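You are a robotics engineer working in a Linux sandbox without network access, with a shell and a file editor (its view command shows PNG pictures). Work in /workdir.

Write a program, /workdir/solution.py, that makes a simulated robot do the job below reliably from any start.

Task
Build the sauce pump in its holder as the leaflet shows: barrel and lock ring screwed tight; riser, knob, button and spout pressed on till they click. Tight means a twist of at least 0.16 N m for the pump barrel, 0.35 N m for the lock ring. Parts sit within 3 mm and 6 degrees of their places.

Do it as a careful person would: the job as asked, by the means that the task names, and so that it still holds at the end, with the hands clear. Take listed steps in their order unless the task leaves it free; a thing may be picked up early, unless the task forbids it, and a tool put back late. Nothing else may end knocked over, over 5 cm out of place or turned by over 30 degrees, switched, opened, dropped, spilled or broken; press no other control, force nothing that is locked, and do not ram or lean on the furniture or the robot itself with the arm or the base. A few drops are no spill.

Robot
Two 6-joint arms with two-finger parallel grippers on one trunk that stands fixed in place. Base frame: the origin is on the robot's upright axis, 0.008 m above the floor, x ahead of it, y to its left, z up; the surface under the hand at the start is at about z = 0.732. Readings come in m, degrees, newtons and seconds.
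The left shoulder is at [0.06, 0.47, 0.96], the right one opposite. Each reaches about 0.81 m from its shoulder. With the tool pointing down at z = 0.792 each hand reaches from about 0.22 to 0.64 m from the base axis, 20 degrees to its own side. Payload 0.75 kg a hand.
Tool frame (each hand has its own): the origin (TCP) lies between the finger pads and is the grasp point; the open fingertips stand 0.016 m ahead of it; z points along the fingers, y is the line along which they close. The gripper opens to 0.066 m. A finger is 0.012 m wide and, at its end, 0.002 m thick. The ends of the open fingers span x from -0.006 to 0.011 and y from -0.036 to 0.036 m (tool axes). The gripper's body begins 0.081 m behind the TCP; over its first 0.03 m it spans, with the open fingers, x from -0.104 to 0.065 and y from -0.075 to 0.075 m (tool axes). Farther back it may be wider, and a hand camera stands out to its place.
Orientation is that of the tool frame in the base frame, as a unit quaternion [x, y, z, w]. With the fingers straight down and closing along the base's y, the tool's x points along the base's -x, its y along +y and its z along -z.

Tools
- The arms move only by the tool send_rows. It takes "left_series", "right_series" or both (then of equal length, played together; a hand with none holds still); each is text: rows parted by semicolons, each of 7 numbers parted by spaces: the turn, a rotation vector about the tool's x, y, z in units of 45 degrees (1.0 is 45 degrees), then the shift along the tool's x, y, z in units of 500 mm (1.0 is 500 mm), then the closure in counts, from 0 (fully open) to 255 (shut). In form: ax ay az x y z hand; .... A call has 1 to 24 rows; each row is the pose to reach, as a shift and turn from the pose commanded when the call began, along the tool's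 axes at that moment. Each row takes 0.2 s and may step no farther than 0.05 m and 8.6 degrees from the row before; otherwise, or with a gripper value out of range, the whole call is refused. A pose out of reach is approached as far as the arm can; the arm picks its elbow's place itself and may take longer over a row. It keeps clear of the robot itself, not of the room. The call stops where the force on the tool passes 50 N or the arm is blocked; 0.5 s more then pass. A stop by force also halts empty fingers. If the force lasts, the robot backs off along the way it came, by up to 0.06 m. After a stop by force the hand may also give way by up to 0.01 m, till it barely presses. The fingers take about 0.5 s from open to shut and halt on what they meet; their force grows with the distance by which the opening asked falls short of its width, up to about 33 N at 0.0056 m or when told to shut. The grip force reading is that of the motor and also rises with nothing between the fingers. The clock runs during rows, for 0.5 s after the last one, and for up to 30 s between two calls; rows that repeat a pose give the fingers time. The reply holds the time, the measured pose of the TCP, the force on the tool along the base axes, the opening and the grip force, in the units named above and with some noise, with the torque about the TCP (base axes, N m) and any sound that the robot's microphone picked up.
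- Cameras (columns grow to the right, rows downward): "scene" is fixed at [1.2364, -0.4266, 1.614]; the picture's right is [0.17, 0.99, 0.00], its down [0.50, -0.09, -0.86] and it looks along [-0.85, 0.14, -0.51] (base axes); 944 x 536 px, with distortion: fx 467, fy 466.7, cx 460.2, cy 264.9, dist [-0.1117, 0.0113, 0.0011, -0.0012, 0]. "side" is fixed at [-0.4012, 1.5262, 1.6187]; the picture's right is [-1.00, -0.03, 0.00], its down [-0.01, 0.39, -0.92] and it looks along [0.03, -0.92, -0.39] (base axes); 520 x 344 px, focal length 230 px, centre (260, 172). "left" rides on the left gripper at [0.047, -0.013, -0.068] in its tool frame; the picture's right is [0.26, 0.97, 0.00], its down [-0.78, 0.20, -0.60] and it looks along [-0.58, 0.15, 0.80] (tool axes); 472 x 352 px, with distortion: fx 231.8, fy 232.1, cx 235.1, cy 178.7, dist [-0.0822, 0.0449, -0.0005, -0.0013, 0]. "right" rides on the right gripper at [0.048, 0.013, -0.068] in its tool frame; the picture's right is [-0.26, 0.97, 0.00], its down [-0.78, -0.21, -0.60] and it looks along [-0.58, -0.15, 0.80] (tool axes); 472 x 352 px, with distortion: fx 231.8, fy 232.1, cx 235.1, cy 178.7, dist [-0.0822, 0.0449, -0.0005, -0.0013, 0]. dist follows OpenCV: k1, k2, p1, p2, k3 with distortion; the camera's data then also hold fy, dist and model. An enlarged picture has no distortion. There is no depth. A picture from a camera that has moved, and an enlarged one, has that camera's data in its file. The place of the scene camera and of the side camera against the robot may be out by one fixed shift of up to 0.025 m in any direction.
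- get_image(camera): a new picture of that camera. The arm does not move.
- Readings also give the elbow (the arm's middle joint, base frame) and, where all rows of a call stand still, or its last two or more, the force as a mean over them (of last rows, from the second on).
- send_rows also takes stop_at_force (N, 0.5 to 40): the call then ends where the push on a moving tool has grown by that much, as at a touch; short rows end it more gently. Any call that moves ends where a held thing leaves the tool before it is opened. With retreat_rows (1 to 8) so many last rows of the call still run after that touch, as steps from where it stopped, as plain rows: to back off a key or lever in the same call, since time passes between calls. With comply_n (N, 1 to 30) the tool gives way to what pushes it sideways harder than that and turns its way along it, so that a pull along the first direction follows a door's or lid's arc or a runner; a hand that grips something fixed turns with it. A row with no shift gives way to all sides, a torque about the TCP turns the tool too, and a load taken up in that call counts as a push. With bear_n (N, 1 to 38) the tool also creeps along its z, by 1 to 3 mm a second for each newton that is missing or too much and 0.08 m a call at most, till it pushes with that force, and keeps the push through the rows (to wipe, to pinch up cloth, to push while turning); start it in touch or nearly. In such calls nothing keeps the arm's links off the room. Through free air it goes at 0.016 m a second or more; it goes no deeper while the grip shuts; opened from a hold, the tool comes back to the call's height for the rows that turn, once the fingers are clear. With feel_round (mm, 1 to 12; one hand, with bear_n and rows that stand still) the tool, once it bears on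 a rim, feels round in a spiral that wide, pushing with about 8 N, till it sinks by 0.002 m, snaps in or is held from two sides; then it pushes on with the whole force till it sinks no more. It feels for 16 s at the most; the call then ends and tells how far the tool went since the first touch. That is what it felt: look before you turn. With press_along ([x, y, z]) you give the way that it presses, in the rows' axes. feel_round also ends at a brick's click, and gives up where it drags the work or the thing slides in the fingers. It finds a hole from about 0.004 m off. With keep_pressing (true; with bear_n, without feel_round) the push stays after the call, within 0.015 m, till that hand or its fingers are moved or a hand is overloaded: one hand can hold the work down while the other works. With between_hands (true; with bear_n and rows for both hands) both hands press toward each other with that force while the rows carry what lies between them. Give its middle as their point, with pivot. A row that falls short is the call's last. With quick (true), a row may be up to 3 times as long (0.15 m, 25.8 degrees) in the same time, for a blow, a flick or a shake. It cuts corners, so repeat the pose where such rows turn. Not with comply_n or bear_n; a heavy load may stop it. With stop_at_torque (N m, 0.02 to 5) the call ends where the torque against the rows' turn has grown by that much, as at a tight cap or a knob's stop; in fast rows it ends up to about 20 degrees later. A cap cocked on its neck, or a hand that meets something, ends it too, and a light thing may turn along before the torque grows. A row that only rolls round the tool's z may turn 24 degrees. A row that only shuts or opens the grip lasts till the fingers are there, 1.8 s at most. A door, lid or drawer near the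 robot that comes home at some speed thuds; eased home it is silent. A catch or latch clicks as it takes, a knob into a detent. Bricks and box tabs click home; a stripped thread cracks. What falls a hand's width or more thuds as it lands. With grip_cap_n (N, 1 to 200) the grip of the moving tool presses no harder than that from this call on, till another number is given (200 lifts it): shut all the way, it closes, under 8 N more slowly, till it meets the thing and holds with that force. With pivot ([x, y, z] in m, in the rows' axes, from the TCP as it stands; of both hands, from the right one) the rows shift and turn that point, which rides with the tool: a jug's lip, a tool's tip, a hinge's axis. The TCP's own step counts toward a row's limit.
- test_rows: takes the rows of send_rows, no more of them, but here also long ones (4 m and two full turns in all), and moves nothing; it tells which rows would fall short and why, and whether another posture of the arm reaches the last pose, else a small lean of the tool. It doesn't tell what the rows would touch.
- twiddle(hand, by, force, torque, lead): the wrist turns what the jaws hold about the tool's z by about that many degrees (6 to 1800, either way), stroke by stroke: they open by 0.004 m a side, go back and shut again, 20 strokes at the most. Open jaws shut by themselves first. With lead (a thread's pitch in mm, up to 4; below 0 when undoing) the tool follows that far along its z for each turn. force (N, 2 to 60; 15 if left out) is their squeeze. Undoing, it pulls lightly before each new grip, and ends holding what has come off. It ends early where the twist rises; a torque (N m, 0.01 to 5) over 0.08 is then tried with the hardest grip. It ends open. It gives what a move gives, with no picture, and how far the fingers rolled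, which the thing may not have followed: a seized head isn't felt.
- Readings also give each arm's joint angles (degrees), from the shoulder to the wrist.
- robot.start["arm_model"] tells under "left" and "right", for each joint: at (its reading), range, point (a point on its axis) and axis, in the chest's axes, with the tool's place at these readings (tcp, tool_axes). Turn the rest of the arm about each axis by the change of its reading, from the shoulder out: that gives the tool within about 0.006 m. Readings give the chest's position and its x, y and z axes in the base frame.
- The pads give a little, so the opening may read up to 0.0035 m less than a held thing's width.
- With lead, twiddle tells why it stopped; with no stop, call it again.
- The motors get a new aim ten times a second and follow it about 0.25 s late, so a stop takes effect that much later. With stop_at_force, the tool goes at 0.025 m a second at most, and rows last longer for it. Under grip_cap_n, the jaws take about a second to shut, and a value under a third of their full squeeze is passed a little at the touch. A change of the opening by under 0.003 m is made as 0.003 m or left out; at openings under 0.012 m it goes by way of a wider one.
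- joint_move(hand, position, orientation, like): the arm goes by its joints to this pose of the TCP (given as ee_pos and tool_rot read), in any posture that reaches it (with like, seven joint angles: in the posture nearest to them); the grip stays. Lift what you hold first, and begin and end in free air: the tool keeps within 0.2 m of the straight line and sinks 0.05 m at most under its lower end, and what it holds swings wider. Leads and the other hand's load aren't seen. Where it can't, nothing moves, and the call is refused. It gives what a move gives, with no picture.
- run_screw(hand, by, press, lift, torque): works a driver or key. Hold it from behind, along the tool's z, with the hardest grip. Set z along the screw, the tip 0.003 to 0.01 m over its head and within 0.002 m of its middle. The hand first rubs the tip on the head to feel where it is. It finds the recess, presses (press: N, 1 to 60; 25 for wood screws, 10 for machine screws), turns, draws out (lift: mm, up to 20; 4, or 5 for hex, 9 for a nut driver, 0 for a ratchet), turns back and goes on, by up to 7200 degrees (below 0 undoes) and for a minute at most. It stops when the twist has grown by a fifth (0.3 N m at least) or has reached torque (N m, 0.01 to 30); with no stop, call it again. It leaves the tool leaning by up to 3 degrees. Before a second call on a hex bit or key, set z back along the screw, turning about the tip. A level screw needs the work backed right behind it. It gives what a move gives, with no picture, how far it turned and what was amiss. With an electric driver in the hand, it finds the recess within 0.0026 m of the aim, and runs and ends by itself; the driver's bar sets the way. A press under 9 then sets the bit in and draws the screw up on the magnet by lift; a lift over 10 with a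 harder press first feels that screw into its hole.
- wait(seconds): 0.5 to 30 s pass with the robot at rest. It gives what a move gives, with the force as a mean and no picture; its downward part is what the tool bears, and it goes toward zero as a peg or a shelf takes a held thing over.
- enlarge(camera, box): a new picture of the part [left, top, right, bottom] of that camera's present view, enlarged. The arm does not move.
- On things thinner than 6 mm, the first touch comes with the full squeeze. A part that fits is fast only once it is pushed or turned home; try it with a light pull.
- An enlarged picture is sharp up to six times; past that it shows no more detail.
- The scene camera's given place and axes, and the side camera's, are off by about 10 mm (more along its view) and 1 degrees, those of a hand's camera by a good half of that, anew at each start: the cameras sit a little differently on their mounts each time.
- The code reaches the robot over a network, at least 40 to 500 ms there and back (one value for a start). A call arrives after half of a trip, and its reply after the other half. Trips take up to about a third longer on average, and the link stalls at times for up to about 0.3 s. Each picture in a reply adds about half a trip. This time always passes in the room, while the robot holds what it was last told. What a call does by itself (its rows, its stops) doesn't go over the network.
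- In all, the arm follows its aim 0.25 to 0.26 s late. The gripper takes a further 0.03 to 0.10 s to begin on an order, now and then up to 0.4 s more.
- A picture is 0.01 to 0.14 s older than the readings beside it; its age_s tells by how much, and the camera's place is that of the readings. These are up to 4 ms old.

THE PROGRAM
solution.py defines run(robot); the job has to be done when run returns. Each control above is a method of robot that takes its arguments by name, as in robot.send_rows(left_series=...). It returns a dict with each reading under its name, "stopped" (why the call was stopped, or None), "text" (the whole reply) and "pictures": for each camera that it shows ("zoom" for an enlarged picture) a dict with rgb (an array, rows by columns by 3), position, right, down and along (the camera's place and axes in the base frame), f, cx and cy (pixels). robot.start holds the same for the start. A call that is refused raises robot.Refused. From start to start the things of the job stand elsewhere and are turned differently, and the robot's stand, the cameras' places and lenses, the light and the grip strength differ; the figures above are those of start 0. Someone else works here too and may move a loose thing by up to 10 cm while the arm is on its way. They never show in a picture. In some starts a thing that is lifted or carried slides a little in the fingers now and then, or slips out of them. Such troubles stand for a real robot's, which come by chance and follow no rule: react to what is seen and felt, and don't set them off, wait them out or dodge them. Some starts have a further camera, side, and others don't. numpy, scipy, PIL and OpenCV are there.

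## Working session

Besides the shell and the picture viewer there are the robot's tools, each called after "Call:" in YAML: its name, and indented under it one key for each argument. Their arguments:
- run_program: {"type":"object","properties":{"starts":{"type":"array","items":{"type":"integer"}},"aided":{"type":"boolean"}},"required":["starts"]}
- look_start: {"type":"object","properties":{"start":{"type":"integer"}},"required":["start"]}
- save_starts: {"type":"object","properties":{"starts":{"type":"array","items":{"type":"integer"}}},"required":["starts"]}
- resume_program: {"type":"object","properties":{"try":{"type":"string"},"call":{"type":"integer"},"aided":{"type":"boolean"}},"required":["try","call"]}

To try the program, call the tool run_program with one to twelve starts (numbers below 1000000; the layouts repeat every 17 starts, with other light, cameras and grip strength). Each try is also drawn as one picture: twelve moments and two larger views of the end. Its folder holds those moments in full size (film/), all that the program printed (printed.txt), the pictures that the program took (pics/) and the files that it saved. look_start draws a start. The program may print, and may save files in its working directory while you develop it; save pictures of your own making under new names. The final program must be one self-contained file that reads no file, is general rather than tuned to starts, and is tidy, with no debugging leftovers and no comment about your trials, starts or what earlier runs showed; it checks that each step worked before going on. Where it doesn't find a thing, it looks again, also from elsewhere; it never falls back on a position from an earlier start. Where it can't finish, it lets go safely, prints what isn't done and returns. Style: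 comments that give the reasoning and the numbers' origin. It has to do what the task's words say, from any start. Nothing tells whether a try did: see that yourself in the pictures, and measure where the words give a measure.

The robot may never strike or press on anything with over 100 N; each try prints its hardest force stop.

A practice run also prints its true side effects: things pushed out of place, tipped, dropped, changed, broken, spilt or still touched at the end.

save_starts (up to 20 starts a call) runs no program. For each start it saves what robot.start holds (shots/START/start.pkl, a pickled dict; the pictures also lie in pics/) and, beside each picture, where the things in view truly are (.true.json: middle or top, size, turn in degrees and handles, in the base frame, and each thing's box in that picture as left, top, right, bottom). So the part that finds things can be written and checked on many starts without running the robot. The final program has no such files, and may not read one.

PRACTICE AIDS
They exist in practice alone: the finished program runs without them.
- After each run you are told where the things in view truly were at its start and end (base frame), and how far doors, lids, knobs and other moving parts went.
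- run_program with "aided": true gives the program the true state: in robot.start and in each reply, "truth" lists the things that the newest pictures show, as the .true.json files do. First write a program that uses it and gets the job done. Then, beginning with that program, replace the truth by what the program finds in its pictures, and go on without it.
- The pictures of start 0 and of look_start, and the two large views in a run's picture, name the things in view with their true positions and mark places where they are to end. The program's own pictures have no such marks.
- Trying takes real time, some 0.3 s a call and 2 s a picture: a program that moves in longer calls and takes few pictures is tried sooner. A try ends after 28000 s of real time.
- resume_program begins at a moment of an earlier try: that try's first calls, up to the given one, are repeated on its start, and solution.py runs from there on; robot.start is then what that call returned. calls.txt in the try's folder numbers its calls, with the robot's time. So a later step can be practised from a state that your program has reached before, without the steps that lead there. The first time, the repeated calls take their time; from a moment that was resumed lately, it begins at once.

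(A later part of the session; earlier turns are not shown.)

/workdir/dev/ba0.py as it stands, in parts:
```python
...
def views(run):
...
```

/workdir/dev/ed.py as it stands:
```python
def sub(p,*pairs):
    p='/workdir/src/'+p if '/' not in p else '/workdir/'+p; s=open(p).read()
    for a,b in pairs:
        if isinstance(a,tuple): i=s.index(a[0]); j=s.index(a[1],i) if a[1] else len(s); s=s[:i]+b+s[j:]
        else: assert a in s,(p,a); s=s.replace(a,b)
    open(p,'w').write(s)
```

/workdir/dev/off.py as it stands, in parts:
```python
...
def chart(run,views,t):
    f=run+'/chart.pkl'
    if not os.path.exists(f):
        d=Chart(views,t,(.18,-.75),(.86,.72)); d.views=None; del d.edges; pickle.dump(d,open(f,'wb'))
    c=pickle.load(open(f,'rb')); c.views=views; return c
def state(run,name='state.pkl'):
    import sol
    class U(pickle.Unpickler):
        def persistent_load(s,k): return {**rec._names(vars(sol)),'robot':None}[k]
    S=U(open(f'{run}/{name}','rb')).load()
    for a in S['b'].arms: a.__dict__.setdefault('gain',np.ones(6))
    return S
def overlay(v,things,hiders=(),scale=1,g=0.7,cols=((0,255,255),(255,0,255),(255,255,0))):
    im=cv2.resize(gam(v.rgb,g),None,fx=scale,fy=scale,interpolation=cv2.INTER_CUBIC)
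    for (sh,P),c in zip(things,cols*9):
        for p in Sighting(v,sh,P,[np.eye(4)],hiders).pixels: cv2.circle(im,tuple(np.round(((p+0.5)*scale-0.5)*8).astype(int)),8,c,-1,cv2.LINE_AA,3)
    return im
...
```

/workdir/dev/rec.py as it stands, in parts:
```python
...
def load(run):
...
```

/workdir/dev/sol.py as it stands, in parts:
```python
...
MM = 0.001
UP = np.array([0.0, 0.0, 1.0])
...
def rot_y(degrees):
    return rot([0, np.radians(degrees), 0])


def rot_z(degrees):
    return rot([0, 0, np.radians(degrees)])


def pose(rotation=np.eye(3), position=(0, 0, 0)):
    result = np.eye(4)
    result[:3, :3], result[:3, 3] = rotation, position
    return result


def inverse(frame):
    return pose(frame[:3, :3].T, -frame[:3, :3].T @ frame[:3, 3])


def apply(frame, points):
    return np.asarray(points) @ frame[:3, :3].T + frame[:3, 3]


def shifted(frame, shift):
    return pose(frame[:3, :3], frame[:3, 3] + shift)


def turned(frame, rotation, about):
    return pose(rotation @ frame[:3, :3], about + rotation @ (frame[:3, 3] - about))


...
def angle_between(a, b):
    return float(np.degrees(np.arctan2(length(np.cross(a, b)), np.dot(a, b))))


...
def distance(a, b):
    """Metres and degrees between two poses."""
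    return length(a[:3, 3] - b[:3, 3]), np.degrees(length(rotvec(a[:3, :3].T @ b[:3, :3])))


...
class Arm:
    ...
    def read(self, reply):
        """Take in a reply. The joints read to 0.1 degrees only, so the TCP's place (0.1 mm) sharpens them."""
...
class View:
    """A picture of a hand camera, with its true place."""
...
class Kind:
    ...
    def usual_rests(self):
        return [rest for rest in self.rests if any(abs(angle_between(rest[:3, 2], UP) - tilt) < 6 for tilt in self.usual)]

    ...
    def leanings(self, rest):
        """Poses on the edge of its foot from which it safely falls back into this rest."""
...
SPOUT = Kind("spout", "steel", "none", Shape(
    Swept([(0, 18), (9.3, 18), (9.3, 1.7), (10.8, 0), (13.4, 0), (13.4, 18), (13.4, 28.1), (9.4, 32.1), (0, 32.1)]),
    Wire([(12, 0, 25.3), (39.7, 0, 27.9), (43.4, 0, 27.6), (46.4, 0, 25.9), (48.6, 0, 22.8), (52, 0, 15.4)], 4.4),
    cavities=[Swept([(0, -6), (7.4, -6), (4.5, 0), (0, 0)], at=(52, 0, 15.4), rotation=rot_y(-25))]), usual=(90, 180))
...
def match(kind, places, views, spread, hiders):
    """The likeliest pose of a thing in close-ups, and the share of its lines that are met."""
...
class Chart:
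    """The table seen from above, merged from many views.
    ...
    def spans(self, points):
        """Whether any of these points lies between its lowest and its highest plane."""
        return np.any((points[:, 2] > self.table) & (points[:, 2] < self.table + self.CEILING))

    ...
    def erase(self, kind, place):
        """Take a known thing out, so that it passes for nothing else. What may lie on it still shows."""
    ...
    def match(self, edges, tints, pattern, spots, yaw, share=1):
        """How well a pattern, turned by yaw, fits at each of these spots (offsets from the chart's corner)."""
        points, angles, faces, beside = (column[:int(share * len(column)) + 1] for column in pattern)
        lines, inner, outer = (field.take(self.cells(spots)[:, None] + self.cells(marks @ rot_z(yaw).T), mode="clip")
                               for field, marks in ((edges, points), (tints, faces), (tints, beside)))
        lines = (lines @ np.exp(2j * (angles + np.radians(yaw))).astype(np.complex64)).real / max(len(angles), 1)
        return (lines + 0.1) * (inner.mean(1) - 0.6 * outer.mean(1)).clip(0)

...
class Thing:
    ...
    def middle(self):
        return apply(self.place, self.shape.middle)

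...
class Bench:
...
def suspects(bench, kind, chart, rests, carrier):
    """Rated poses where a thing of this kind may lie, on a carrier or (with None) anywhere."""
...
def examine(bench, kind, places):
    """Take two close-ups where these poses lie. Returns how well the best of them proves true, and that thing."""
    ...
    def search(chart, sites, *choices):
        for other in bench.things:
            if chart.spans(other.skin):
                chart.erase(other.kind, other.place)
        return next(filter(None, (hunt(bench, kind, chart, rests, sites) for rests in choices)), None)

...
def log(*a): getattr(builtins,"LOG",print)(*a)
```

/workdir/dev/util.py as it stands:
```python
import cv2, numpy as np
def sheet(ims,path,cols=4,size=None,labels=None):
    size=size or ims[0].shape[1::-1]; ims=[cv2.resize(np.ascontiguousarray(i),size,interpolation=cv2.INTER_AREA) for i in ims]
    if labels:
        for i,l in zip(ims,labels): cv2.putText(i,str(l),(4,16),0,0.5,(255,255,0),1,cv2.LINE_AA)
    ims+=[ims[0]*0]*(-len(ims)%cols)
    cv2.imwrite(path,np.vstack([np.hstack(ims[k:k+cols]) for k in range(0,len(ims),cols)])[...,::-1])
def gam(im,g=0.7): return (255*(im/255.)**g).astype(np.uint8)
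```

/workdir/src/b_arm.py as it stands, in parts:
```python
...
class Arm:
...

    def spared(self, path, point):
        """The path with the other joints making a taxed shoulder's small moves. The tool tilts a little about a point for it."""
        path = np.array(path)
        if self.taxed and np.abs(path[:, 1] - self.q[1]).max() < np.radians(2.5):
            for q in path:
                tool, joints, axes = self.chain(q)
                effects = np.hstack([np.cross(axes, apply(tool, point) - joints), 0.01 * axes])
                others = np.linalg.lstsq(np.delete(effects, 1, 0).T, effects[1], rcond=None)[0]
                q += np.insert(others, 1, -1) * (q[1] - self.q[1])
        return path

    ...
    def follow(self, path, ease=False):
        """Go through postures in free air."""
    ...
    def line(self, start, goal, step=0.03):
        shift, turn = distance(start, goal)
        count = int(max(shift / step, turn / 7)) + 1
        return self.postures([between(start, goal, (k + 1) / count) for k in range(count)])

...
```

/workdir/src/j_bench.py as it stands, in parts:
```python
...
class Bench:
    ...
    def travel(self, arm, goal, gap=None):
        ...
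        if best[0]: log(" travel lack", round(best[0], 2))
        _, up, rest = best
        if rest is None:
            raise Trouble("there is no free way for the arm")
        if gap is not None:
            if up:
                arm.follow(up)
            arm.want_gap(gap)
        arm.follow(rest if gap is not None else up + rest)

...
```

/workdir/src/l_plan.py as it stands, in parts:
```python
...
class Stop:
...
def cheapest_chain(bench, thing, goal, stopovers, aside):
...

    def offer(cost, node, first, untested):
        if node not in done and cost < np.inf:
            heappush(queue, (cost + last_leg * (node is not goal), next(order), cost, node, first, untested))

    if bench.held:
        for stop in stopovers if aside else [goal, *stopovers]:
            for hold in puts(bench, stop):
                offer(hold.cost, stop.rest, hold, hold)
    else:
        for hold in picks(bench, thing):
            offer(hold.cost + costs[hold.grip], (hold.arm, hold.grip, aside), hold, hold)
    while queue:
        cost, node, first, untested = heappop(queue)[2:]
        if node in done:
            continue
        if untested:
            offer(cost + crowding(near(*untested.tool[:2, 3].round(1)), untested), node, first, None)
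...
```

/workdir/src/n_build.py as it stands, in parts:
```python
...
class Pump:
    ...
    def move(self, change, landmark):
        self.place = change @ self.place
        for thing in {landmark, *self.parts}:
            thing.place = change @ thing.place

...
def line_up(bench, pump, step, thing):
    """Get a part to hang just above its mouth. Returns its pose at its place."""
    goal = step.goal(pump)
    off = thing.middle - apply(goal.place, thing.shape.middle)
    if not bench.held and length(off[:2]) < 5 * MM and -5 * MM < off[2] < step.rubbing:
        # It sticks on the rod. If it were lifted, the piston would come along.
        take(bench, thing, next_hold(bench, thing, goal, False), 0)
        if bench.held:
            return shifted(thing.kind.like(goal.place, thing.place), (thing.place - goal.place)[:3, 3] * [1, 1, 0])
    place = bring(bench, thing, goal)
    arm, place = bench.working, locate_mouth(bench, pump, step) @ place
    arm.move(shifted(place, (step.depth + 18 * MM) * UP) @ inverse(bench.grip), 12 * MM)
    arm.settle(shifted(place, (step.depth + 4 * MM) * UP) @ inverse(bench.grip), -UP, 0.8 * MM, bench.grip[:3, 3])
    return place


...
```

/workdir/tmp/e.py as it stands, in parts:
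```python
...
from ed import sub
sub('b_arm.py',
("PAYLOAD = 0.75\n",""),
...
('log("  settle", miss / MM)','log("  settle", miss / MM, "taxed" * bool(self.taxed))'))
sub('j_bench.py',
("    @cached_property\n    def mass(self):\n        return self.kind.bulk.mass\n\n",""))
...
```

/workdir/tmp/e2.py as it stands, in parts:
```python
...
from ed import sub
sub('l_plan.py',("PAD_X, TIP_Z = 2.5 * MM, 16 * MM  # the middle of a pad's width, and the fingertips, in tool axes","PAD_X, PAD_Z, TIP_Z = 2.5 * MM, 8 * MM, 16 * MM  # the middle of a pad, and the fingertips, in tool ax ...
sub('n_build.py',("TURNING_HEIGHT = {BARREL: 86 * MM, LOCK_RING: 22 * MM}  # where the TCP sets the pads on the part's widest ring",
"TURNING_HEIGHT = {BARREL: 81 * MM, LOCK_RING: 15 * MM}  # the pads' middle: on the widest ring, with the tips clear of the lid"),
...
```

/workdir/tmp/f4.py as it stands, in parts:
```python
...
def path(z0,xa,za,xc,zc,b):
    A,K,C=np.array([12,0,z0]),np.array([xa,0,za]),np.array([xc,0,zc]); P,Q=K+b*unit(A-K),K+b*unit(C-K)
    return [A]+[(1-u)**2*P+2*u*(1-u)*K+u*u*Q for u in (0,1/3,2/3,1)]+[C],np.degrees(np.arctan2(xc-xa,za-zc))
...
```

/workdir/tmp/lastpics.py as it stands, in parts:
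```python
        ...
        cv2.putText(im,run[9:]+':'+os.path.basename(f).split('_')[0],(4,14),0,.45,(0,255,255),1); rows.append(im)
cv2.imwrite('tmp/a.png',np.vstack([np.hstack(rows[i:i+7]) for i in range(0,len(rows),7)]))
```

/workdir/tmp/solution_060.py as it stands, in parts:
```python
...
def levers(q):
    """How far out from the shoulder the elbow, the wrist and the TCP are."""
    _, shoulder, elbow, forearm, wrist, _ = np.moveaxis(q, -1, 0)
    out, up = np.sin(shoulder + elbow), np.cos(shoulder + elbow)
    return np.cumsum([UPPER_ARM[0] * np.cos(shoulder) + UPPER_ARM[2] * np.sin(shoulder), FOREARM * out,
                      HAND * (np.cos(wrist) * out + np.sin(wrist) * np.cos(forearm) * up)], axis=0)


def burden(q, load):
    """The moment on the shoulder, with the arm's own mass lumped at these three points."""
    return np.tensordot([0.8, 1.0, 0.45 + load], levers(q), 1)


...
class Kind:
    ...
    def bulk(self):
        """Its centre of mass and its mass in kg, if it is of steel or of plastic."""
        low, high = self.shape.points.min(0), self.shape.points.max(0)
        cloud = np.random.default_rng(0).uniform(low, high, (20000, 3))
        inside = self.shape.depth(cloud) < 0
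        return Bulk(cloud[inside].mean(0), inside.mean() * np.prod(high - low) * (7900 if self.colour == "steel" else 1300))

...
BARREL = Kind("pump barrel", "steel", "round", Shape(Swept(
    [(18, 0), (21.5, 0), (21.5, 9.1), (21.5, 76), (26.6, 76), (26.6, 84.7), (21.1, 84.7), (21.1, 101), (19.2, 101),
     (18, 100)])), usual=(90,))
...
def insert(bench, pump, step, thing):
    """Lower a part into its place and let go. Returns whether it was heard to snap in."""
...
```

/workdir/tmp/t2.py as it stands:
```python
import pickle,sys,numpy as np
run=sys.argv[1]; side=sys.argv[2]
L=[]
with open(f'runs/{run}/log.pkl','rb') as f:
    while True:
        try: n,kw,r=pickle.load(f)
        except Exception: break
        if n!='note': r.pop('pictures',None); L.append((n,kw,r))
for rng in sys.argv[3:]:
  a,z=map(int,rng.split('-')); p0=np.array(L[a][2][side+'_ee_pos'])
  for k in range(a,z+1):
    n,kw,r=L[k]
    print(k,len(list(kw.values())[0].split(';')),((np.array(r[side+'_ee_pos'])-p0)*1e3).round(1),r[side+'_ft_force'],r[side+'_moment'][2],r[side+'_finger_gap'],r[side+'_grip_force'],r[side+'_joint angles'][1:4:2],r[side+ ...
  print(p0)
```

```bash
cd /workdir && for s in 145 147; do grep -A60 STAGED runs/062_start$s/log.txt | grep -v "settle\|path" | cut -c1-200; echo; done
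```

```text
[897] STAGED tube up [([0.38, -0.304, 0.741], -88.0, 90, [0.722, 0.76])]
[897] plan spout 0.4
[897] hold right lean 0 [ 0.4  -0.28  0.76] pick [  30.   30.  111.    0.   39. -103.]
[900]  hover 0.14 [ 8.82 -1.21  0.22] [  0.15   0.06 154.9 ]
[900] TROUBLE it is no longer there [([0.38, -0.304, 0.741], -88.0, 90, [0.722, 0.76])] 
[906] examined spout [ 0.38 -0.27  0.74] 0.15 6.5 0.08
[920] examined spout [ 0.38 -0.31  0.74] 0.41 -0.1 0.41
[920] found [ 0.38 -0.31  0.74] [([0.38, -0.304, 0.741], -88.0, 90, [0.722, 0.76])]
[920] plan spout 6.2
[920] hold right lean 40 [ 0.37 -0.28  0.75] pick [  25.   49.   83.   10.   87. -160.]
[922]  hover 0.63 [ 0.33 -0.51  0.31] [0.31 0.33 0.93]
[924]  gap 0.0255 0.0268
[926]  in hand 0.59 [ 0.21  1.02 -0.11] [-0.55 -0.14  0.14] 0.0255 [([0.381, -0.304, 0.77], -88.0, 90, [0.751, 0.789])] [0.378, -0.307, 0.769]
[926] plan spout 3.5
[926] hold right lean 50 [ 0.45 -0.12  0.86] goal [ 58.  35.  91. -62.  57. -68.]
[930]  wide 0.55 0.4
[930]  in hand 0.55 [ 0.07  0.   -0.07] [-0.    0.03  0.04] 0.0255 [([0.461, -0.141, 0.907], -91.0, 1, [0.89, 0.924])] [0.46, -0.144, 0.906]
[932]  mouth 0.57 [-1.93  0.47 -0.39]
[957]  release [([0.459, -0.138, 0.867], -91.0, 0, [0.85, 0.884])]
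[961]  after 0.46 [-0.6  -0.14  0.13] [ 0.38 -0.09 -0.18] [([0.459, -0.138, 0.867], -91.0, 0, [0.85, 0.884])]
[961] checkpoint s14
[963] END all cpu 278 sim 2312.8

[837] STAGED tube up [([0.387, -0.264, 0.742], 82.0, 90, [0.723, 0.762])]
[837] plan spout 0.4
[837] hold right lean 0 [ 0.36 -0.3   0.76] pick [ 30.  25. 121.   0.  34.  81.]
[841]  hover 0.14 [-5.47  5.75 -0.44] [-0.2  -0.34 23.17]
[841] TROUBLE it is no longer there [([0.387, -0.264, 0.742], 82.0, 90, [0.723, 0.762])] 
[847] examined spout [ 0.39 -0.27  0.74] 0.29 -0.6 0.29
[861] examined spout [ 0.39 -0.26  0.74] 0.41 -0.6 0.41
[865] examined spout [ 0.39 -0.26  0.74] 0.47 -0.7 0.47
[865] found [ 0.39 -0.26  0.74] [([0.387, -0.264, 0.742], 82.0, 90, [0.723, 0.762])]
[865] plan spout 12.2
[865] hold right lean 11 [ 0.38 -0.28  0.76] pick [  26.   30.  113.   14.   43. -158.]
[867]  hover 0.49 [-0.94 -0.08 -0.43] [ 0.54 -0.07 -0.01]
[869]  gap 0.0252 0.0268
[871]  in hand 0.64 [0.35 0.58 0.44] [ 0.11  0.03 -0.33] 0.0252 [([0.388, -0.264, 0.772], 82.0, 90, [0.753, 0.792])] [0.387, -0.264, 0.771]
[871] plan spout 10.7
[871] hold right lean 40 [ 0.41 -0.35  0.75] put [ -1.  35. 117.  57.  50.  19.]
[874]  in hand 0.58 [-0.06 -0.04  0.23] [0.14 0.01 0.16] 0.0252 [([0.384, -0.336, 0.771], -173.0, 43, [0.739, 0.804])] [0.386, -0.336, 0.769]
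[885] plan spout 3.8
[885] hold right lean 42 [ 0.4  -0.33  0.76] pick [ 44.  36. 114. -53.  55. -64.]
[885]  travel lack 0.01
[889]  hover 0.24 [ 2.7  -1.    2.32] [ 2.02 -2.49  8.35]
[889] TROUBLE it is no longer there [([0.381, -0.335, 0.742], -166.0, 90, [0.723, 0.762])] 
[895] examined spout [ 0.38 -0.33  0.74] 0.45 -1.1 0.45
[895] found [ 0.38 -0.33  0.74] [([0.381, -0.335, 0.742], -166.0, 90, [0.723, 0.762])]
[895] plan spout 8.6
[895] hold right lean 22 [ 0.4  -0.33  0.76] pick [ 34.  28. 120. -39.  36. -35.]
[898]  hover 0.52 [-0.09 -1.29  0.09] [-0.35  0.1   0.35]
[900]  gap 0.0259 0.0268
[902]  in hand 0.61 [-0.56  0.33  0.73] [-0.68 -1.02  0.33] 0.0259 [([0.38, -0.335, 0.772], -167.0, 90, [0.753, 0.791])] [0.381, -0.334, 0.769]
[902] plan spout 6.6
[902] hold right lean 51 [ 0.4  -0.33  0.75] put [   4.   48.   93.   37.   80. -152.]
[904]  in hand 0.67 [ 0.99 -0.02 -1.09] [-0.7   0.37 -0.14] 0.0259 [([0.383, -0.335, 0.78], -135.0, 20, [0.759, 0.801])] [0.384, -0.335, 0.778]
[915] plan spout 0.4
[915] hold right lean 0 [ 0.39 -0.32  0.76] pick [ 24.  27. 117.   0.  36. 144.]
[919]  hover 0.59 [4.51 5.74 0.54] [ -0.33  -0.78 -26.45]
[919] plan spout 0.4
[919] hold right lean 1 [ 0.39 -0.33  0.76] pick [  23.   27.  117.    0.   37. -146.]
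[922]  hover 0.51 [ 0.44 -0.34  0.17] [-0.19  0.21 -0.09]
[924]  gap 0.0259 0.0268
[926]  in hand 0.54 [0.1  0.69 0.65] [-0.02  0.3  -1.17] 0.0259 [([0.375, -0.335, 0.779], -163.0, 0, [0.762, 0.796])] [0.376, -0.335, 0.778]
[926] plan spout 0.5
[926] hold right lean 1 [ 0.51 -0.22  0.88] goal [ 29.  38.  68.  -0.  74. 147.]
[929]  in hand 0.73 [ 0.09 -0.14 -0.31] [ 0.04 -0.33  1.75] 0.0259 [([0.515, -0.237, 0.908], -89.0, 0, [0.891, 0.925])] [0.516, -0.235, 0.906]
[931]  mouth 0.64 [-1.57  0.07 -0.35]
[940]  release [([0.515, -0.236, 0.868], -87.0, 0, [0.852, 0.885])]
[944]  after 0.66 [-0.32  0.25  0.6 ] [-0.37 -0.28  0.45] [([0.515, -0.236, 0.868], -87.0, 0, [0.852, 0.885])]
[944] checkpoint s14
[945] END all cpu 448 sim 2334.4
```

```bash
cd /workdir && sed -i "s/r\[side+'_joint angles'\]\[1:4:2\],r\[side+'_joint angles'\]\[5\])/r[side+'_joint angles'],r['stopped'],r['time_s'])/" tmp/t2.py && python3 tmp/t2.py 062_start145 left 229-243 250-260 274-290 | cut -c1-230;  cat > tmp/t1.py <<'E'
import sys; sys.path.insert(0,'tmp')
from solution_060 import *
for q in ([42,54,65,62,39,89],[41,55,68,76,40,76],[64,56,68,-76,41,-76],[65,57,70,-88,43,-64]): print(burden(np.radians(q),BARREL.bulk.mass),BARREL.bulk.mass,levers(np.radians(q)))
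E
python3 tmp/t1.py
```

```text
1.3129908092676799 0.3998258118583011 [0.27797221 0.54035813 0.64749141]
1.30245251287689 0.3998258118583011 [0.2801602  0.53176137 0.64314707]
1.2991424569312557 0.3998258118583011 [0.28226285 0.53097412 0.63819909]
1.2931864252289487 0.3998258118583011 [0.28427951 0.52387017 0.63765144]Traceback (most recent call last):
  File "/workdir/tmp/t2.py", line 10, in <module>
    a,z=map(int,rng.split('-')); p0=np.array(L[a][2][side+'_ee_pos'])
                                             ~~~~~~~^^^^^^^^^^^^^^^^
KeyError: 'left_ee_pos'
```

```bash
cd /workdir && cat > tmp/t2.py <<'E'
import pickle,sys,numpy as np
run=sys.argv[1]; side=sys.argv[2]
L=[]
with open(f'runs/{run}/log.pkl','rb') as f:
    while True:
        try: n,kw,r=pickle.load(f)
        except Exception: break
        if n!='note': r.pop('pictures',None); L.append((n,kw,r))
for rng in sys.argv[3:]:
  a,z=map(int,rng.split('-'))
  for k in range(a,z+1):
    n,kw,r=L[k]
    if n=='send_rows': print(k,len(list(kw.values())[0].split(';')),r[side+'_ee_pos'],r[side+'_ft_force'],r[side+'_finger_gap'],r[side+'_joint angles'],r['stopped'],r['time_s'])
  print()
E
python3 tmp/t2.py 062_start145 left 229-243 250-260 274-290 | cut -c1-200
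```

```text
230 24 [0.4769, 0.2882, 0.8079] [0.0, 0.0, -8.4] 0.0425 [7.9, 35.0, 0.0, 98.5, 46.9, 57.3, -117.7] None 623.5
231 24 [0.4774, 0.2882, 0.8372] [-0.3, -0.4, -9.5] 0.0425 [7.9, 31.4, 0.0, 98.0, 45.2, 60.1, -114.3] None 629.1
232 24 [0.4786, 0.2879, 0.8704] [1.5, -0.1, -9.1] 0.0425 [7.9, 27.7, 0.0, 96.9, 43.5, 63.2, -110.9] None 634.6
233 24 [0.4766, -0.0144, 0.8732] [-9.4, 7.5, -2.6] 0.0425 [38.5, 46.6, 0.0, 67.2, 56.4, 46.3, 80.5] None 640.3
234 5 [0.466, -0.0392, 0.8436] [0.5, -0.4, -2.0] 0.0425 [40.9, 51.0, 0.0, 65.8, 61.3, 42.6, 90.9] None 642.0
236 6 [0.4508, -0.0507, 0.8381] [8.6, -7.1, -7.6] 0.0425 [43.0, 50.9, 0.0, 66.6, 61.1, 41.0, 92.5] None 645.0
238 2 [0.4655, -0.0403, 0.8385] [-9.0, 7.5, -1.3] 0.0425 [41.1, 51.5, 0.0, 65.8, 61.6, 42.2, 91.0] None 646.6
239 11 [0.4658, -0.0389, 0.8236] [5.9, -4.6, -4.7] 0.0425 [41.6, 51.6, 0.0, 69.2, 66.5, 37.4, 85.0] None 649.6
240 13 [0.4659, -0.0391, 0.8241] [4.1, -3.2, -4.9] 0.0425 [41.6, 51.6, 0.0, 69.0, 65.9, 37.5, 85.6] None 653.0
241 13 [0.4639, -0.0394, 0.822] [2.7, -2.6, -4.9] 0.0425 [41.8, 51.6, 0.0, 69.3, 66.1, 37.3, 85.6] None 656.4
242 13 [0.4658, -0.04, 0.826] [1.1, -0.4, -4.2] 0.0425 [41.6, 51.6, 0.0, 68.8, 66.2, 37.9, 85.7] None 659.8
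243 6 [0.4647, -0.0397, 0.8215] [4.7, -3.2, -5.4] 0.0425 [41.9, 51.6, 0.0, 69.3, 65.9, 36.8, 85.8] None 661.7

251 14 [0.4675, -0.0394, 0.8363] [-6.5, 5.3, -5.3] 0.0425 [40.4, 53.6, 0.0, 61.4, 58.6, 46.8, 94.4] None 681.8
252 16 [0.4645, -0.0372, 0.822] [12.6, -11.5, -11.3] 0.0425 [40.9, 53.2, 0.0, 65.3, 61.4, 42.6, 91.2] None 685.9
254 12 [0.467, -0.039, 0.8317] [9.0, -8.3, -9.6] 0.0425 [39.9, 52.6, 0.0, 68.8, 74.9, 42.2, 78.4] None 689.7
256 1 [0.4666, -0.0386, 0.8318] [-4.6, 3.6, -2.9] 0.0425 [39.9, 52.6, 0.0, 68.9, 75.0, 42.3, 78.4] None 691.7
258 4 [0.469, -0.0391, 0.8325] [6.5, -4.6, -8.2] 0.0425 [39.8, 52.6, 0.0, 68.9, 75.6, 41.8, 77.0] None 693.7
259 10 [0.4663, -0.0403, 0.8225] [5.4, -4.6, -5.8] 0.0425 [40.7, 52.5, 0.0, 71.2, 79.4, 38.6, 72.6] None 696.5
260 13 [0.4664, -0.0401, 0.8224] [4.1, -3.0, -5.8] 0.0425 [40.6, 52.5, 0.0, 71.3, 79.6, 38.6, 72.5] None 699.9

274 13 [0.4681, -0.0411, 0.8213] [-6.1, 5.1, 1.4] 0.0425 [40.1, 53.9, 0.0, 69.3, 79.0, 41.0, 73.2] None 737.2
276 14 [0.4697, -0.0399, 0.8358] [-6.0, 2.9, -4.4] 0.0425 [39.2, 53.9, 0.0, 65.6, 73.2, 45.6, 80.2] None 741.3
277 24 [0.4632, -0.0354, 0.8297] [6.1, -4.7, -15.4] 0.0425 [39.1, 53.9, 0.0, 65.6, 69.7, 47.2, 85.3] None 747.9
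278 24 [0.4623, -0.034, 0.8287] [-1.7, 0.1, -1.9] 0.0425 [39.1, 53.9, 0.0, 65.5, 68.7, 47.5, 86.2] stopped in row 8 (left hand): the arm was blocked; the commanded pose is now the measured one 750.2
279 24 [0.4583, -0.0297, 0.8241] [-1.9, 1.2, -2.7] 0.0425 [39.1, 53.8, 0.0, 65.6, 65.9, 48.4, 89.5] stopped in row 23 (left hand): the arm was blocked; the commanded pose is now the measured one 758.6
280 24 [0.4564, -0.0262, 0.8247] [-0.7, 0.4, -1.3] 0.0425 [39.0, 53.4, 0.0, 65.4, 63.6, 49.5, 92.9] stopped in row 24 (left hand): the arm was blocked; the commanded pose is now the measured one 765.3
281 24 [0.4529, -0.0227, 0.8262] [12.0, -9.4, -13.8] 0.0425 [39.0, 53.1, 0.0, 65.0, 61.1, 51.2, 96.6] None 771.9
282 24 [0.4528, -0.0225, 0.8263] [-0.4, 0.7, -2.6] 0.0425 [39.0, 53.0, 0.0, 65.0, 61.0, 51.2, 96.5] stopped in row 3 (left hand): the arm was blocked; the commanded pose is now the measured one 773.2
283 24 [0.4535, -0.0227, 0.8641] [3.3, -3.4, -9.4] 0.0425 [38.9, 49.1, 0.0, 64.9, 58.5, 53.0, 100.2] None 779.8
284 24 [0.4532, -0.0222, 0.9052] [0.0, -0.1, -10.5] 0.0425 [38.9, 45.6, 0.0, 63.0, 55.0, 56.1, 105.9] None 785.3
285 24 [0.442, 0.0038, 0.8577] [9.1, -8.9, -5.8] 0.0425 [47.9, 43.9, 0.0, 63.6, 10.4, 53.7, 30.9] None 790.9
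286 24 [0.4658, -0.0274, 0.9054] [6.0, -11.1, -5.8] 0.0425 [61.5, 43.7, 0.0, 66.7, -55.1, 46.8, -84.6] None 796.4
287 7 [0.4642, -0.04, 0.8453] [-1.9, 1.4, -1.9] 0.0425 [62.9, 51.1, 0.0, 67.4, -68.6, 43.4, -83.6] None 798.6
289 3 [0.465, -0.0352, 0.8331] [2.1, -1.7, -2.4] 0.0425 [63.7, 52.8, 0.0, 71.0, -82.8, 44.6, -69.6] None 800.6
```

```bash
cd /workdir && cat > tmp/e3.py <<'E'
import sys; sys.path.insert(0,'dev')
from ed import sub
sub('b_arm.py',("    def spared(self, path, point):","    def spared(self, path, point=(0, 0, 0)):"),("np.radians(2.5):\n            for q in path","np.radians(3.5):\n            for q in path"))
sub('j_bench.py',("        arm.follow(rest if gap is not None else up + rest)","        arm.follow(arm.spared(rest if gap is not None else up + rest))"))
sub('n_build.py',("    arm.move(shifted(place, (step.depth + 18 * MM) * UP) @ inverse(bench.grip), 12 * MM)\n",
"    arm.follow(arm.spared(arm.line(arm.tool, shifted(place, (step.depth + 18 * MM) * UP) @ inverse(bench.grip), 12 * MM)))\n"))
sub('l_plan.py',("                offer(hold.cost, stop.rest, hold, hold)\n",
"                # Of like holds, an arm that can hardly lift its load keeps to the nearest.\n                offer(hold.cost + hold.arm.taxed * distance(hold.arm.tool, hold.tool)[1] / 300, stop.rest, hold, hold)\n"))
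E
python3 tmp/e3.py; python3 dev/build.py; cat src/c_view.py | sed -n 1,45p; cat runs/061_start145/pics/889_zoom.json; ls runs/061_start145/pics | grep png | awk -F_ '$1>=880 && $1<=915' | tr '\n' ' '; sed -n 1,40p dev/off.py
```

```text
# ---------------------------------------------------------------- pictures

def given_place(picture):
    """The camera's pose as the robot reckons it (x right, y down, z along)."""
    u, _, v = np.linalg.svd(np.column_stack([picture["right"], picture["down"], picture["along"]]))
    return pose(u @ v, picture["position"])


class View:
    """A picture of a hand camera, with its true place."""

    def __init__(self, picture, arm, motors=None):
        self.arm, self.gap, self.rgb = arm, arm.gap, picture["rgb"]
        self.focal = np.array([picture["f"], picture.get("fy", picture["f"])])
        self.centre = np.array([picture["cx"], picture["cy"]])
        self.dist = np.array(picture.get("dist", np.zeros(5)), float)
        self.motors = arm.solve(given_place(picture) @ inverse(arm.given_mount))[0] if motors is None else motors
        self.locate()

    def locate(self):
        self.tool = self.arm.forward(self.arm.actual(self.motors))
        self.place = self.tool @ self.arm.mount
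        self.eye = self.place[:3, 3]
        self.hiders = fingers_at(self.tool, self.gap)

    def clear(self):
        """A mask of the pixels that are well clear of the hand's own fingers."""
        height, width = self.rgb.shape[:2]
        pixels = np.stack(np.meshgrid(np.arange(2, width, 4), np.arange(2, height, 4)), -1)
        points = self.eye + 0.2 * unit(self.rays(pixels)) @ self.place[:3, :3].T
        hidden = np.any([shape.hides(apply(inverse(place), points), apply(inverse(place), self.eye))
                         for shape, place in self.hiders], axis=0)
        mask = cv2.erode((~hidden).reshape(pixels.shape[:2]).astype(np.uint8), np.ones((5, 5)))
        return cv2.resize(mask, (width, height), interpolation=cv2.INTER_NEAREST)

    @cached_property
    def edges(self):
        return edge_field(self.rgb)

    def project(self, points):
        """Pixels of points; those behind the camera or far off its axis come out beyond the picture."""
        local = (points - self.eye) @ self.place[:3, :3]
        depth = np.maximum(local[..., 2], 1e-3)
{"position": [0.3644, -0.3208, 0.9161], "right": [-0.9714, -0.2357, -0.0278], "down": [-0.2051, 0.7744, 0.5986], "along": [-0.1194, 0.5871, -0.8006], "f": 598.2, "cx": 247.5, "cy": 450.7, "age_s": 0.04}885_zoom.png 889_zoom.png 891_zoom.png 894_right.png 896_right.png 898_right.png 900_right.png 902_right.png 904_zoom.png 906_zoom.png 908_zoom.png 910_zoom.png 912_zoom.png 914_zoom.png """offline: arms and views of a logged survey"""
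import sys,pickle,os,glob,json,time; sys.path.insert(0,'/workdir/dev')
from sol import *
from util import *
import rec
def raw(run):
    L=rec.load(run)
    class R: start=L[0][2]
    arms={n:Arm(R,n) for n in('left','right')}; views=[]
    for n,kw,r in L[1:]:
        if n=='send_rows':
            for a in arms.values(): a.read(r)
        if n=='get_image' and len(views)<32:
            a=arms[kw['camera']]; v=View(r['pictures'][a.name],a); v.before=a.motors.copy(); v.age=r['pictures'][a.name].get('age_s'); v.truth=r.get('truth',[]); views.append(v)
    return list(arms.values()),views,L
def survey(run):
    arms,views,L=raw(run); c=run+'/cal.pkl'
    if not os.path.exists(c):
        t,m=calibrate(arms,views,0.738); pickle.dump((t,[(a.offset,a.mount) for a in arms]),open(c,'wb'))
    t,cal=pickle.load(open(c,'rb'))
    for a,(o,m) in zip(arms,cal): a.offset,a.mount=o,m
    for v in views: v.locate()
    truth={}
    for v in views:
        for x in v.truth: 
            if not any(n==x['name'] and length(np.array(c)-x['centre'])<.012 for n,c in truth): truth[(x['name'],tuple(x['centre']))]=x
    return arms,views,t,list(truth.values())
def chart(run,views,t):
    f=run+'/chart.pkl'
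    if not os.path.exists(f):
        d=Chart(views,t,(.18,-.75),(.86,.72)); d.views=None; del d.edges; pickle.dump(d,open(f,'wb'))
    c=pickle.load(open(f,'rb')); c.views=views; return c
def state(run,name='state.pkl'):
    import sol
    class U(pickle.Unpickler):
        def persistent_load(s,k): return {**rec._names(vars(sol)),'robot':None}[k]
    S=U(open(f'{run}/{name}','rb')).load()
    for a in S['b'].arms: a.__dict__.setdefault('gain',np.ones(6))
    return S
def overlay(v,things,hiders=(),scale=1,g=0.7,cols=((0,255,255),(255,0,255),(255,255,0))):
```

```bash
cd /workdir && export OMP_NUM_THREADS=1 && sed -n 40,60p dev/off.py; cat > tmp/t4.py <<'E'
import sys; sys.path.insert(0,'dev')
from off import *
import sol
np.set_printoptions(precision=3,suppress=True)
b=state('runs/062_start145','s13.pkl')['b']; b.things=[t for t in b.things if t.kind is not SPOUT]; arm=b.arms[1]; arm.gap=.039
def V(n):
    f=glob.glob(f'runs/061_start145/pics/{n}_*.png')[0]; p=json.load(open(f[:-3]+'json')); p['rgb']=cv2.imread(f)[...,::-1].copy(); return View(p,arm)
close=[V(889),V(891)]; wide=[V(n) for n in (894,896,898,900,902)]
c=np.array([.35,-.3]); chart=Chart(wide,b.table,c-.16,c+.16)
for o in b.things:
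    if chart.spans(o.skin): chart.erase(o.kind,o.place)
for name,rests in (('usual',SPOUT.usual_rests()),('all',SPOUT.landings)):
    R=sorted(suspects(b,SPOUT,chart,rests,None),key=lambda e:-e[0])
    for r,p in R: print(name,round(r,2),apply(p,SPOUT.shape.middle),p[2,:3])
def look(thing,slant,m): thing.views.append(close[len(thing.views)])
b.look=look
m,t=examine(b,SPOUT,[p for r,p in R[:5]]); print(m,t.place[2,:3])
cv2.imwrite('tmp/a.png',np.hstack([overlay(v,[(t.shape,t.place)]) for v in close]))
for k in (0,2,4):
  for yaw in (0,120,240):
    m,t2=examine(b,SPOUT,[pose(rot_z(yaw),[*t.middle[:2],b.table])@SPOUT.rests[k]]); print(k,yaw,m,t2.place[2,:3])
E
time python3 tmp/t4.py
```

```text
def overlay(v,things,hiders=(),scale=1,g=0.7,cols=((0,255,255),(255,0,255),(255,255,0))):
    im=cv2.resize(gam(v.rgb,g),None,fx=scale,fy=scale,interpolation=cv2.INTER_CUBIC)
    for (sh,P),c in zip(things,cols*9):
        for p in Sighting(v,sh,P,[np.eye(4)],hiders).pixels: cv2.circle(im,tuple(np.round(((p+0.5)*scale-0.5)*8).astype(int)),8,c,-1,cv2.LINE_AA,3)
    return im
def fits(run):
    import sol
    class U(pickle.Unpickler):
        def persistent_load(s,k): return {**rec._names(vars(sol)),'robot':None}[k]
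    return U(open(f'/workdir/runs/{run}/fits.pkl','rb')).load()
usual 0.29 [ 0.22  -0.249  0.747] [ 0.004 -0.011 -1.   ]
usual 0.27 [ 0.221 -0.185  0.745] [ 0.007  0.023 -1.   ]
usual 0.25 [ 0.213 -0.206  0.739] [-0.186 -0.982 -0.016]
usual 0.25 [ 0.221 -0.283  0.746] [ 0.006  0.027 -1.   ]
usual 0.24 [ 0.197 -0.151  0.742] [-0.166 -0.986  0.001]
usual 0.24 [ 0.372 -0.298  0.743] [-0.2   -0.98  -0.005]
usual 0.21 [ 0.219 -0.205  0.746] [-0.008 -0.056 -0.998]
usual 0.2 [ 0.196 -0.259  0.74 ] [-0.199 -0.98  -0.006]
all 0.41 [ 0.379 -0.296  0.764] [ 1.     0.007 -0.021]
all 0.35 [ 0.378 -0.299  0.764] [ 0.998  0.009 -0.056]
all 0.29 [ 0.387 -0.292  0.763] [ 1.    -0.013  0.011]
all 0.29 [ 0.23  -0.284  0.746] [-0.009 -0.003  1.   ]
all 0.28 [ 0.209 -0.166  0.767] [ 1.    -0.014  0.003]
all 0.24 [ 0.218 -0.259  0.765] [ 1.     0.02  -0.012]
all 0.23 [ 0.224 -0.26   0.764] [ 0.999  0.034 -0.007]
all 0.22 [ 0.385 -0.292  0.761] [ 0.999 -0.034  0.011]
examined spout [ 0.376 -0.296  0.764] 0.42 -0.0 0.42
0.4244569437753684 [ 0.979 -0.206 -0.009]
examined spout [ 0.368 -0.331  0.743] 0.07 4.4 0.06
0 0 0.055782838652964045 [-0.005  0.071  0.997]
examined spout [ 0.403 -0.328  0.739] 0.16 8.1 0.06
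0 120 0.05901778364031906 [-0.02   0.035  0.999]
examined spout [ 0.397 -0.301  0.742] 0.16 7.2 0.08
0 240 0.07706674347147686 [ 0.082 -0.009  0.997]
examined spout [ 0.367 -0.292  0.746] 0.11 -4.8 0.11
2 0 0.11486557501177339 [-0.168 -0.984  0.064]
examined spout [ 0.377 -0.295  0.765] 0.39 -0.4 0.39
2 120 0.3886682053290017 [ 0.988 -0.155  0.002]
examined spout [ 0.374 -0.297  0.743] 0.11 -1.2 0.11
2 240 0.10961925075301628 [-0.091 -0.996 -0.013]
examined spout [ 0.358 -0.307  0.735] 0.1 22.4 0.0
4 0 0.0 [-0.618 -0.14  -0.773]
examined spout [ 0.38  -0.295  0.765] 0.41 0.0 0.41
4 120 0.40789729349669657 [ 1.    -0.026  0.005]
examined spout [ 0.377 -0.307  0.745] 0.12 6.0 0.08
4 240 0.07736426214290715 [ 0.117 -0.678 -0.726]
real	1m58.260s
user	1m59.740s
sys	0m1.024s
```

View /workdir/tmp/a.png

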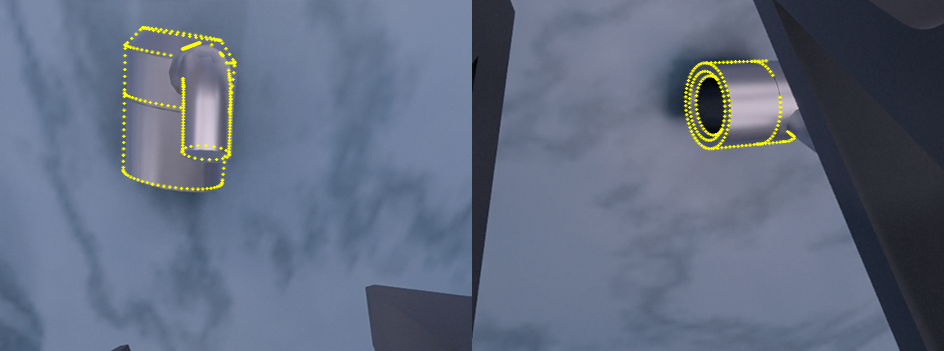

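```bash
cd /workdir && cat > tmp/t5.py <<'E'
import glob,re,collections,os
R=collections.defaultdict(list)
for d in sorted(glob.glob('runs/0[4-6]*')):
    if int(d[5:8])<46 or not os.path.exists(d+'/log.txt'): continue
    T=open(d+'/log.txt').read().split('\n'); kind=None
    for i,l in enumerate(T):
        m=re.match(r'\[\d+\] plan (.*) [\d.inf]+$',l)
        if m: kind=m[1]
        if ' hold ' in l and ' put ' in l:
            t0=None; res=''; k2=kind; seen=False
            for l2 in T[i+1:i+400]:
                m=re.match(r'\[\d+\] plan (.*) [\d.inf]+$',l2)
                if m: k2=m[1]
                if k2!=kind: continue
                tl=re.search(r'\], -?[\d.]+, (\d+), \[',l2)
                if t0 is None:
                    if 'in hand' in l2 and tl: t0=int(tl[1])
                    elif ' hold ' in l2 or 'TROUBLE' in l2: break
                    continue
                if ' hold ' in l2:
                    if ' pick ' in l2: seen=True
                    elif not seen: break
                if seen and tl and ('in hand' in l2 or 'TROUBLE' in l2): R[kind].append((t0,int(tl[1]),'X' if 'TROUBLE' in l2 else '',d[5:8]+'/'+d[14:])); break
for k,v in R.items():
    print(k,len(v),' '.join(f'{a}>{b}'+(f'X({r})' if x else '') for a,b,x,r in sorted(v)))
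E
python3 tmp/t5.py
```

```text
valve block 12 0>0 0>0 0>0 0>0 0>1 0>1 1>0 1>0 1>0 1>1 1>1 27>0
pump barrel 5 0>0 1>0 3>1 87>85 88>86
riser pipe 20 0>0 0>0 0>1 0>1 1>0 1>0 1>0 1>0X(062/149) 1>1 1>1 86>87 86>87 87>87 87>87 87>87 87>87 87>87 87>87 87>87 87>87
lock ring 8 0>0 1>0 1>0 24>0 26>0 26>0 26>1 27>1
pump knob 9 0>0 0>0 0>0 0>1 0>1 0>1 1>0 1>1 2>0
spout 50 1>0 1>0 1>0 1>0 1>0 1>0 1>1 18>0 18>0 18>0 18>1 18>22X(062/157) 19>0 19>0 19>0 19>0 19>0 19>0 19>0 19>0 19>1 19>1 19>1 19>1 19>1 19>22X(054/114) 19>22X(054/81) 19>22X(062/148) 20>0 20>0 20>0 20>0 22>0 43>90X(059/122) 43>90X(059/123) 43>90X(062/140) 43>90X(062/147) 43>90X(062/157) 44>90X(054/112) 89>90X(062/147) 90>90 90>90 90>90 90>90X(062/145) 90>91 91>90 91>90 94>90 109>90 109>90
return spring 5 0>0 1>1 2>0 2>0X(054/113) 28>0X(051/85)
rod guide 3 0>0 0>1 1>0
valve ball 9 0>0 0>0 0>0 0>1 0>1 1>0 2>0 2>1 4>5
pump lid 3 1>0 2>1 2>1
portion ring 14 0>0 0>0 0>0 0>0 0>0 0>0 0>0 0>0 0>1 0>1 0>1 1>0 1>0 1>1
colour button 7 0>1 0>1 0>1 1>0 1>0 1>1 1>1
```

```bash
cd /workdir && export OMP_NUM_THREADS=1 && cat > tmp/t1.py <<'E'
import sys; sys.path.insert(0,'dev')
from sol import *
np.set_printoptions(precision=2,suppress=True,linewidth=200)
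for l in SPOUT.leanings(SPOUT.rests[0]): print(l[2,:3], angle_between(l[:3,2],UP))
rest=SPOUT.rests[0]; self=SPOUT
def tipped(heading, tilt):
    place = turned(rest, rot_z(heading) @ rot_y(tilt) @ rot_z(-heading), apply(rest, self.bulk.centre))
    return shifted(place, -apply(place, self.shape.points)[:, 2].min() * UP)
for h in (0,90,180): print(h,np.diff([apply(tipped(h, tilt), self.bulk.centre)[2] for tilt in range(0, 49, 3)])*1e3)
E
python3 tmp/t1.py; for r in 062_start157 054_start114 054_start81 062_start148; do grep -B9 -A4 "TROUBLE.*, 22, " runs/$r/log.txt | grep -v "settle\|plan" | cut -c1-200; echo; done
```

```text
[-0.44  0.    0.9 ] 26.400000000000002
[-0.   -0.31  0.95] 18.150000000000002
[ 0.42 -0.    0.91] 24.750000000000004
[0.   0.31 0.95] 18.150000000000002
0 [0.31 0.26 0.21 0.15 0.09 0.04 1.04 2.1  2.12 2.05 1.97 1.89 1.81 1.71 1.62 1.52]
90 [ 0.67  0.61  0.56  0.5   0.44  0.38  0.32  0.25  0.19  0.13  0.06 -0.   -0.07 -0.13 -0.2  -0.26]
180 [ 1.03  0.98  0.92  0.86  0.79  0.73  0.66  0.59  0.52  0.45  0.37  0.3   0.22  0.15  0.07 -0.01]
[896]  in hand 0.68 [-0.02  0.05  0.05] [ 0.31  0.46 -0.44] 0.0252 [([0.377, -0.158, 0.778], 0.0, 18, [0.758, 0.798])] [0.376, -0.158, 0.776]
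[903]  path (0.2 -0.7 20.3 F2) (-0.8 1.7 12.9 F2) (-0.8 0.1 7.6 F1) (0.9 0.8 2.8 F2) (0.5 1.3 -1.4 F3) (1.0 -1.1 -1.4 F6) (1.0 -1.2 -1.3 F6)
[906] hold right lean 20 [ 0.36 -0.16  0.76] pick [38. 42. 89. 18. 62. 43.]
[906]  travel lack 0.1
[910]  hover 0.31 [ 8.22 -0.58 31.75] [179.31  -2.91   0.45]
[910] hold right lean 21 [ 0.37 -0.15  0.77] pick [ 53.  43.  86. -17.  66. -41.]
[913]  hover 0.23 [-0.73 -0.27  0.18] [0.31 0.42 3.26]
[913] TROUBLE it is no longer there [([0.387, -0.163, 0.746], -4.0, 22, [0.716, 0.775])] 
[919] examined spout [ 0.39 -0.16  0.75] 0.19 3.1 0.18
[933] examined spout [ 0.39 -0.16  0.75] 0.14 -3.6 0.14
[937] examined spout [ 0.39 -0.16  0.75] 0.19 4.0 0.17
[941] examined spout [ 0.39 -0.16  0.75] 0.22 2.3 0.22

[835] hold right lean 44 [ 0.41 -0.18  0.77] put [  22.   46.   90.   47.   68. -120.]
[837]  in hand 0.6 [ 0.18  0.04 -0.22] [-0.62 -0.06 -0.11] 0.0261 [([0.372, -0.177, 0.785], -180.0, 19, [0.764, 0.805])] [0.377, -0.176, 0.784]
[843]  path (-1.4 -1.5 17.5 F2) (-1.4 -1.3 12.2 F1) (-1.7 -1.5 6.3 F2) (-1.2 -0.8 0.2 F1) (-0.0 0.6 -0.6 F9) (0.0 0.5 -0.6 F8)
[846] hold right lean 20 [ 0.4  -0.17  0.77] pick [ 49.  33. 105. -31.  37. -92.]
[849]  hover 0.43 [9.93 3.57 1.13] [ 0.11  0.52 36.7 ]
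[849] hold right lean 11 [ 0.39 -0.18  0.77] pick [  43.   30.  108.   -7.   32. -152.]
[852]  hover 0.29 [-3.25  1.28 -0.57] [ -0.98  -0.59 -36.31]
[852] TROUBLE it is no longer there [([0.371, -0.177, 0.753], 178.0, 22, [0.724, 0.783])] 
[859] examined spout [ 0.38 -0.18  0.75] 0.45 0.4 0.45
[859] found [ 0.38 -0.18  0.75] [([0.371, -0.177, 0.753], 178.0, 22, [0.724, 0.783])]
[859] hold right lean 41 [ 0.39 -0.18  0.77] pick [ 56.  32. 119. -85.  33. 149.]

[928]  in hand 0.56 [0.27 0.1  0.41] [-0.2  -0.33 -0.44] 0.0253 [([0.579, -0.26, 0.784], -76.0, 90, [0.764, 0.803])] [0.583, -0.265, 0.784]
[928] hold right lean 52 [ 0.36 -0.17  0.76] put [ 61.  57.  72. -35.  92. 152.]
[933]  wide 0.47 0.5
[933]  in hand 0.47 [ 0.12  0.17 -0.25] [0.31 0.38 0.34] 0.0253 [([0.376, -0.175, 0.778], 0.0, 19, [0.758, 0.799])] [0.38, -0.178, 0.779]
[940]  path (0.2 0.6 18.5 F2) (-0.0 -0.2 14.1 F2) (0.1 -0.1 9.2 F3) (-0.1 -0.5 4.4 F2) (-0.3 0.1 -0.0 F3) (1.2 1.2 -0.1 F9) (1.2 1.2 -0.1 F9)
[943] hold right lean 10 [ 0.36 -0.18  0.76] pick [40. 36. 99. 10. 52. 48.]
[946]  hover 0.21 [1.35 0.72 0.09] [ 0.43 -0.65 -9.01]
[946] TROUBLE it is no longer there [([0.381, -0.177, 0.747], -3.0, 22, [0.718, 0.776])] 
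[952] examined spout [ 0.39 -0.18  0.75] 0.53 -0.5 0.53
[952] found [ 0.38 -0.18  0.75] [([0.381, -0.177, 0.747], -3.0, 22, [0.718, 0.776])]
[952] hold right lean 30 [ 0.37 -0.18  0.76] pick [35. 49. 78. 16. 80. 48.]

[828] hold right lean 45 [ 0.41 -0.18  0.76] put [  22.   46.   90.   47.   67. -121.]
[830]  in hand 0.58 [ 0.24  0.06 -0.33] [-0.29 -0.15  0.04] 0.026 [([0.375, -0.179, 0.784], 180.0, 19, [0.764, 0.805])] [0.379, -0.178, 0.783]
[836]  path (-0.7 -0.5 18.5 F2) (-2.0 -1.2 12.4 F2) (-2.7 -1.5 7.0 F3) (-2.5 -1.5 1.0 F2) (-1.5 0.1 0.2 F8) (-1.4 0.3 0.2 F10)
[839] hold right lean 20 [ 0.4  -0.17  0.76] pick [ 49.  33. 105. -31.  37. -91.]
[842]  hover 0.31 [12.2   1.45  0.74] [ 1.42  0.45 25.01]
[842] hold right lean 11 [ 0.38 -0.18  0.77] pick [  45.   32.  106.  -13.   35. -135.]
[844]  hover 0.24 [-3.08  0.71 -0.55] [  0.04  -1.2  -27.37]
[844] TROUBLE it is no longer there [([0.368, -0.175, 0.753], 176.0, 22, [0.724, 0.783])] 
[850] examined spout [ 0.37 -0.17  0.75] 0.6 -0.3 0.6
[850] found [ 0.37 -0.17  0.75] [([0.368, -0.175, 0.753], 176.0, 22, [0.724, 0.783])]
[850] hold right lean 40 [ 0.39 -0.18  0.77] pick [ 56.  32. 118. -81.  34. 147.]
```

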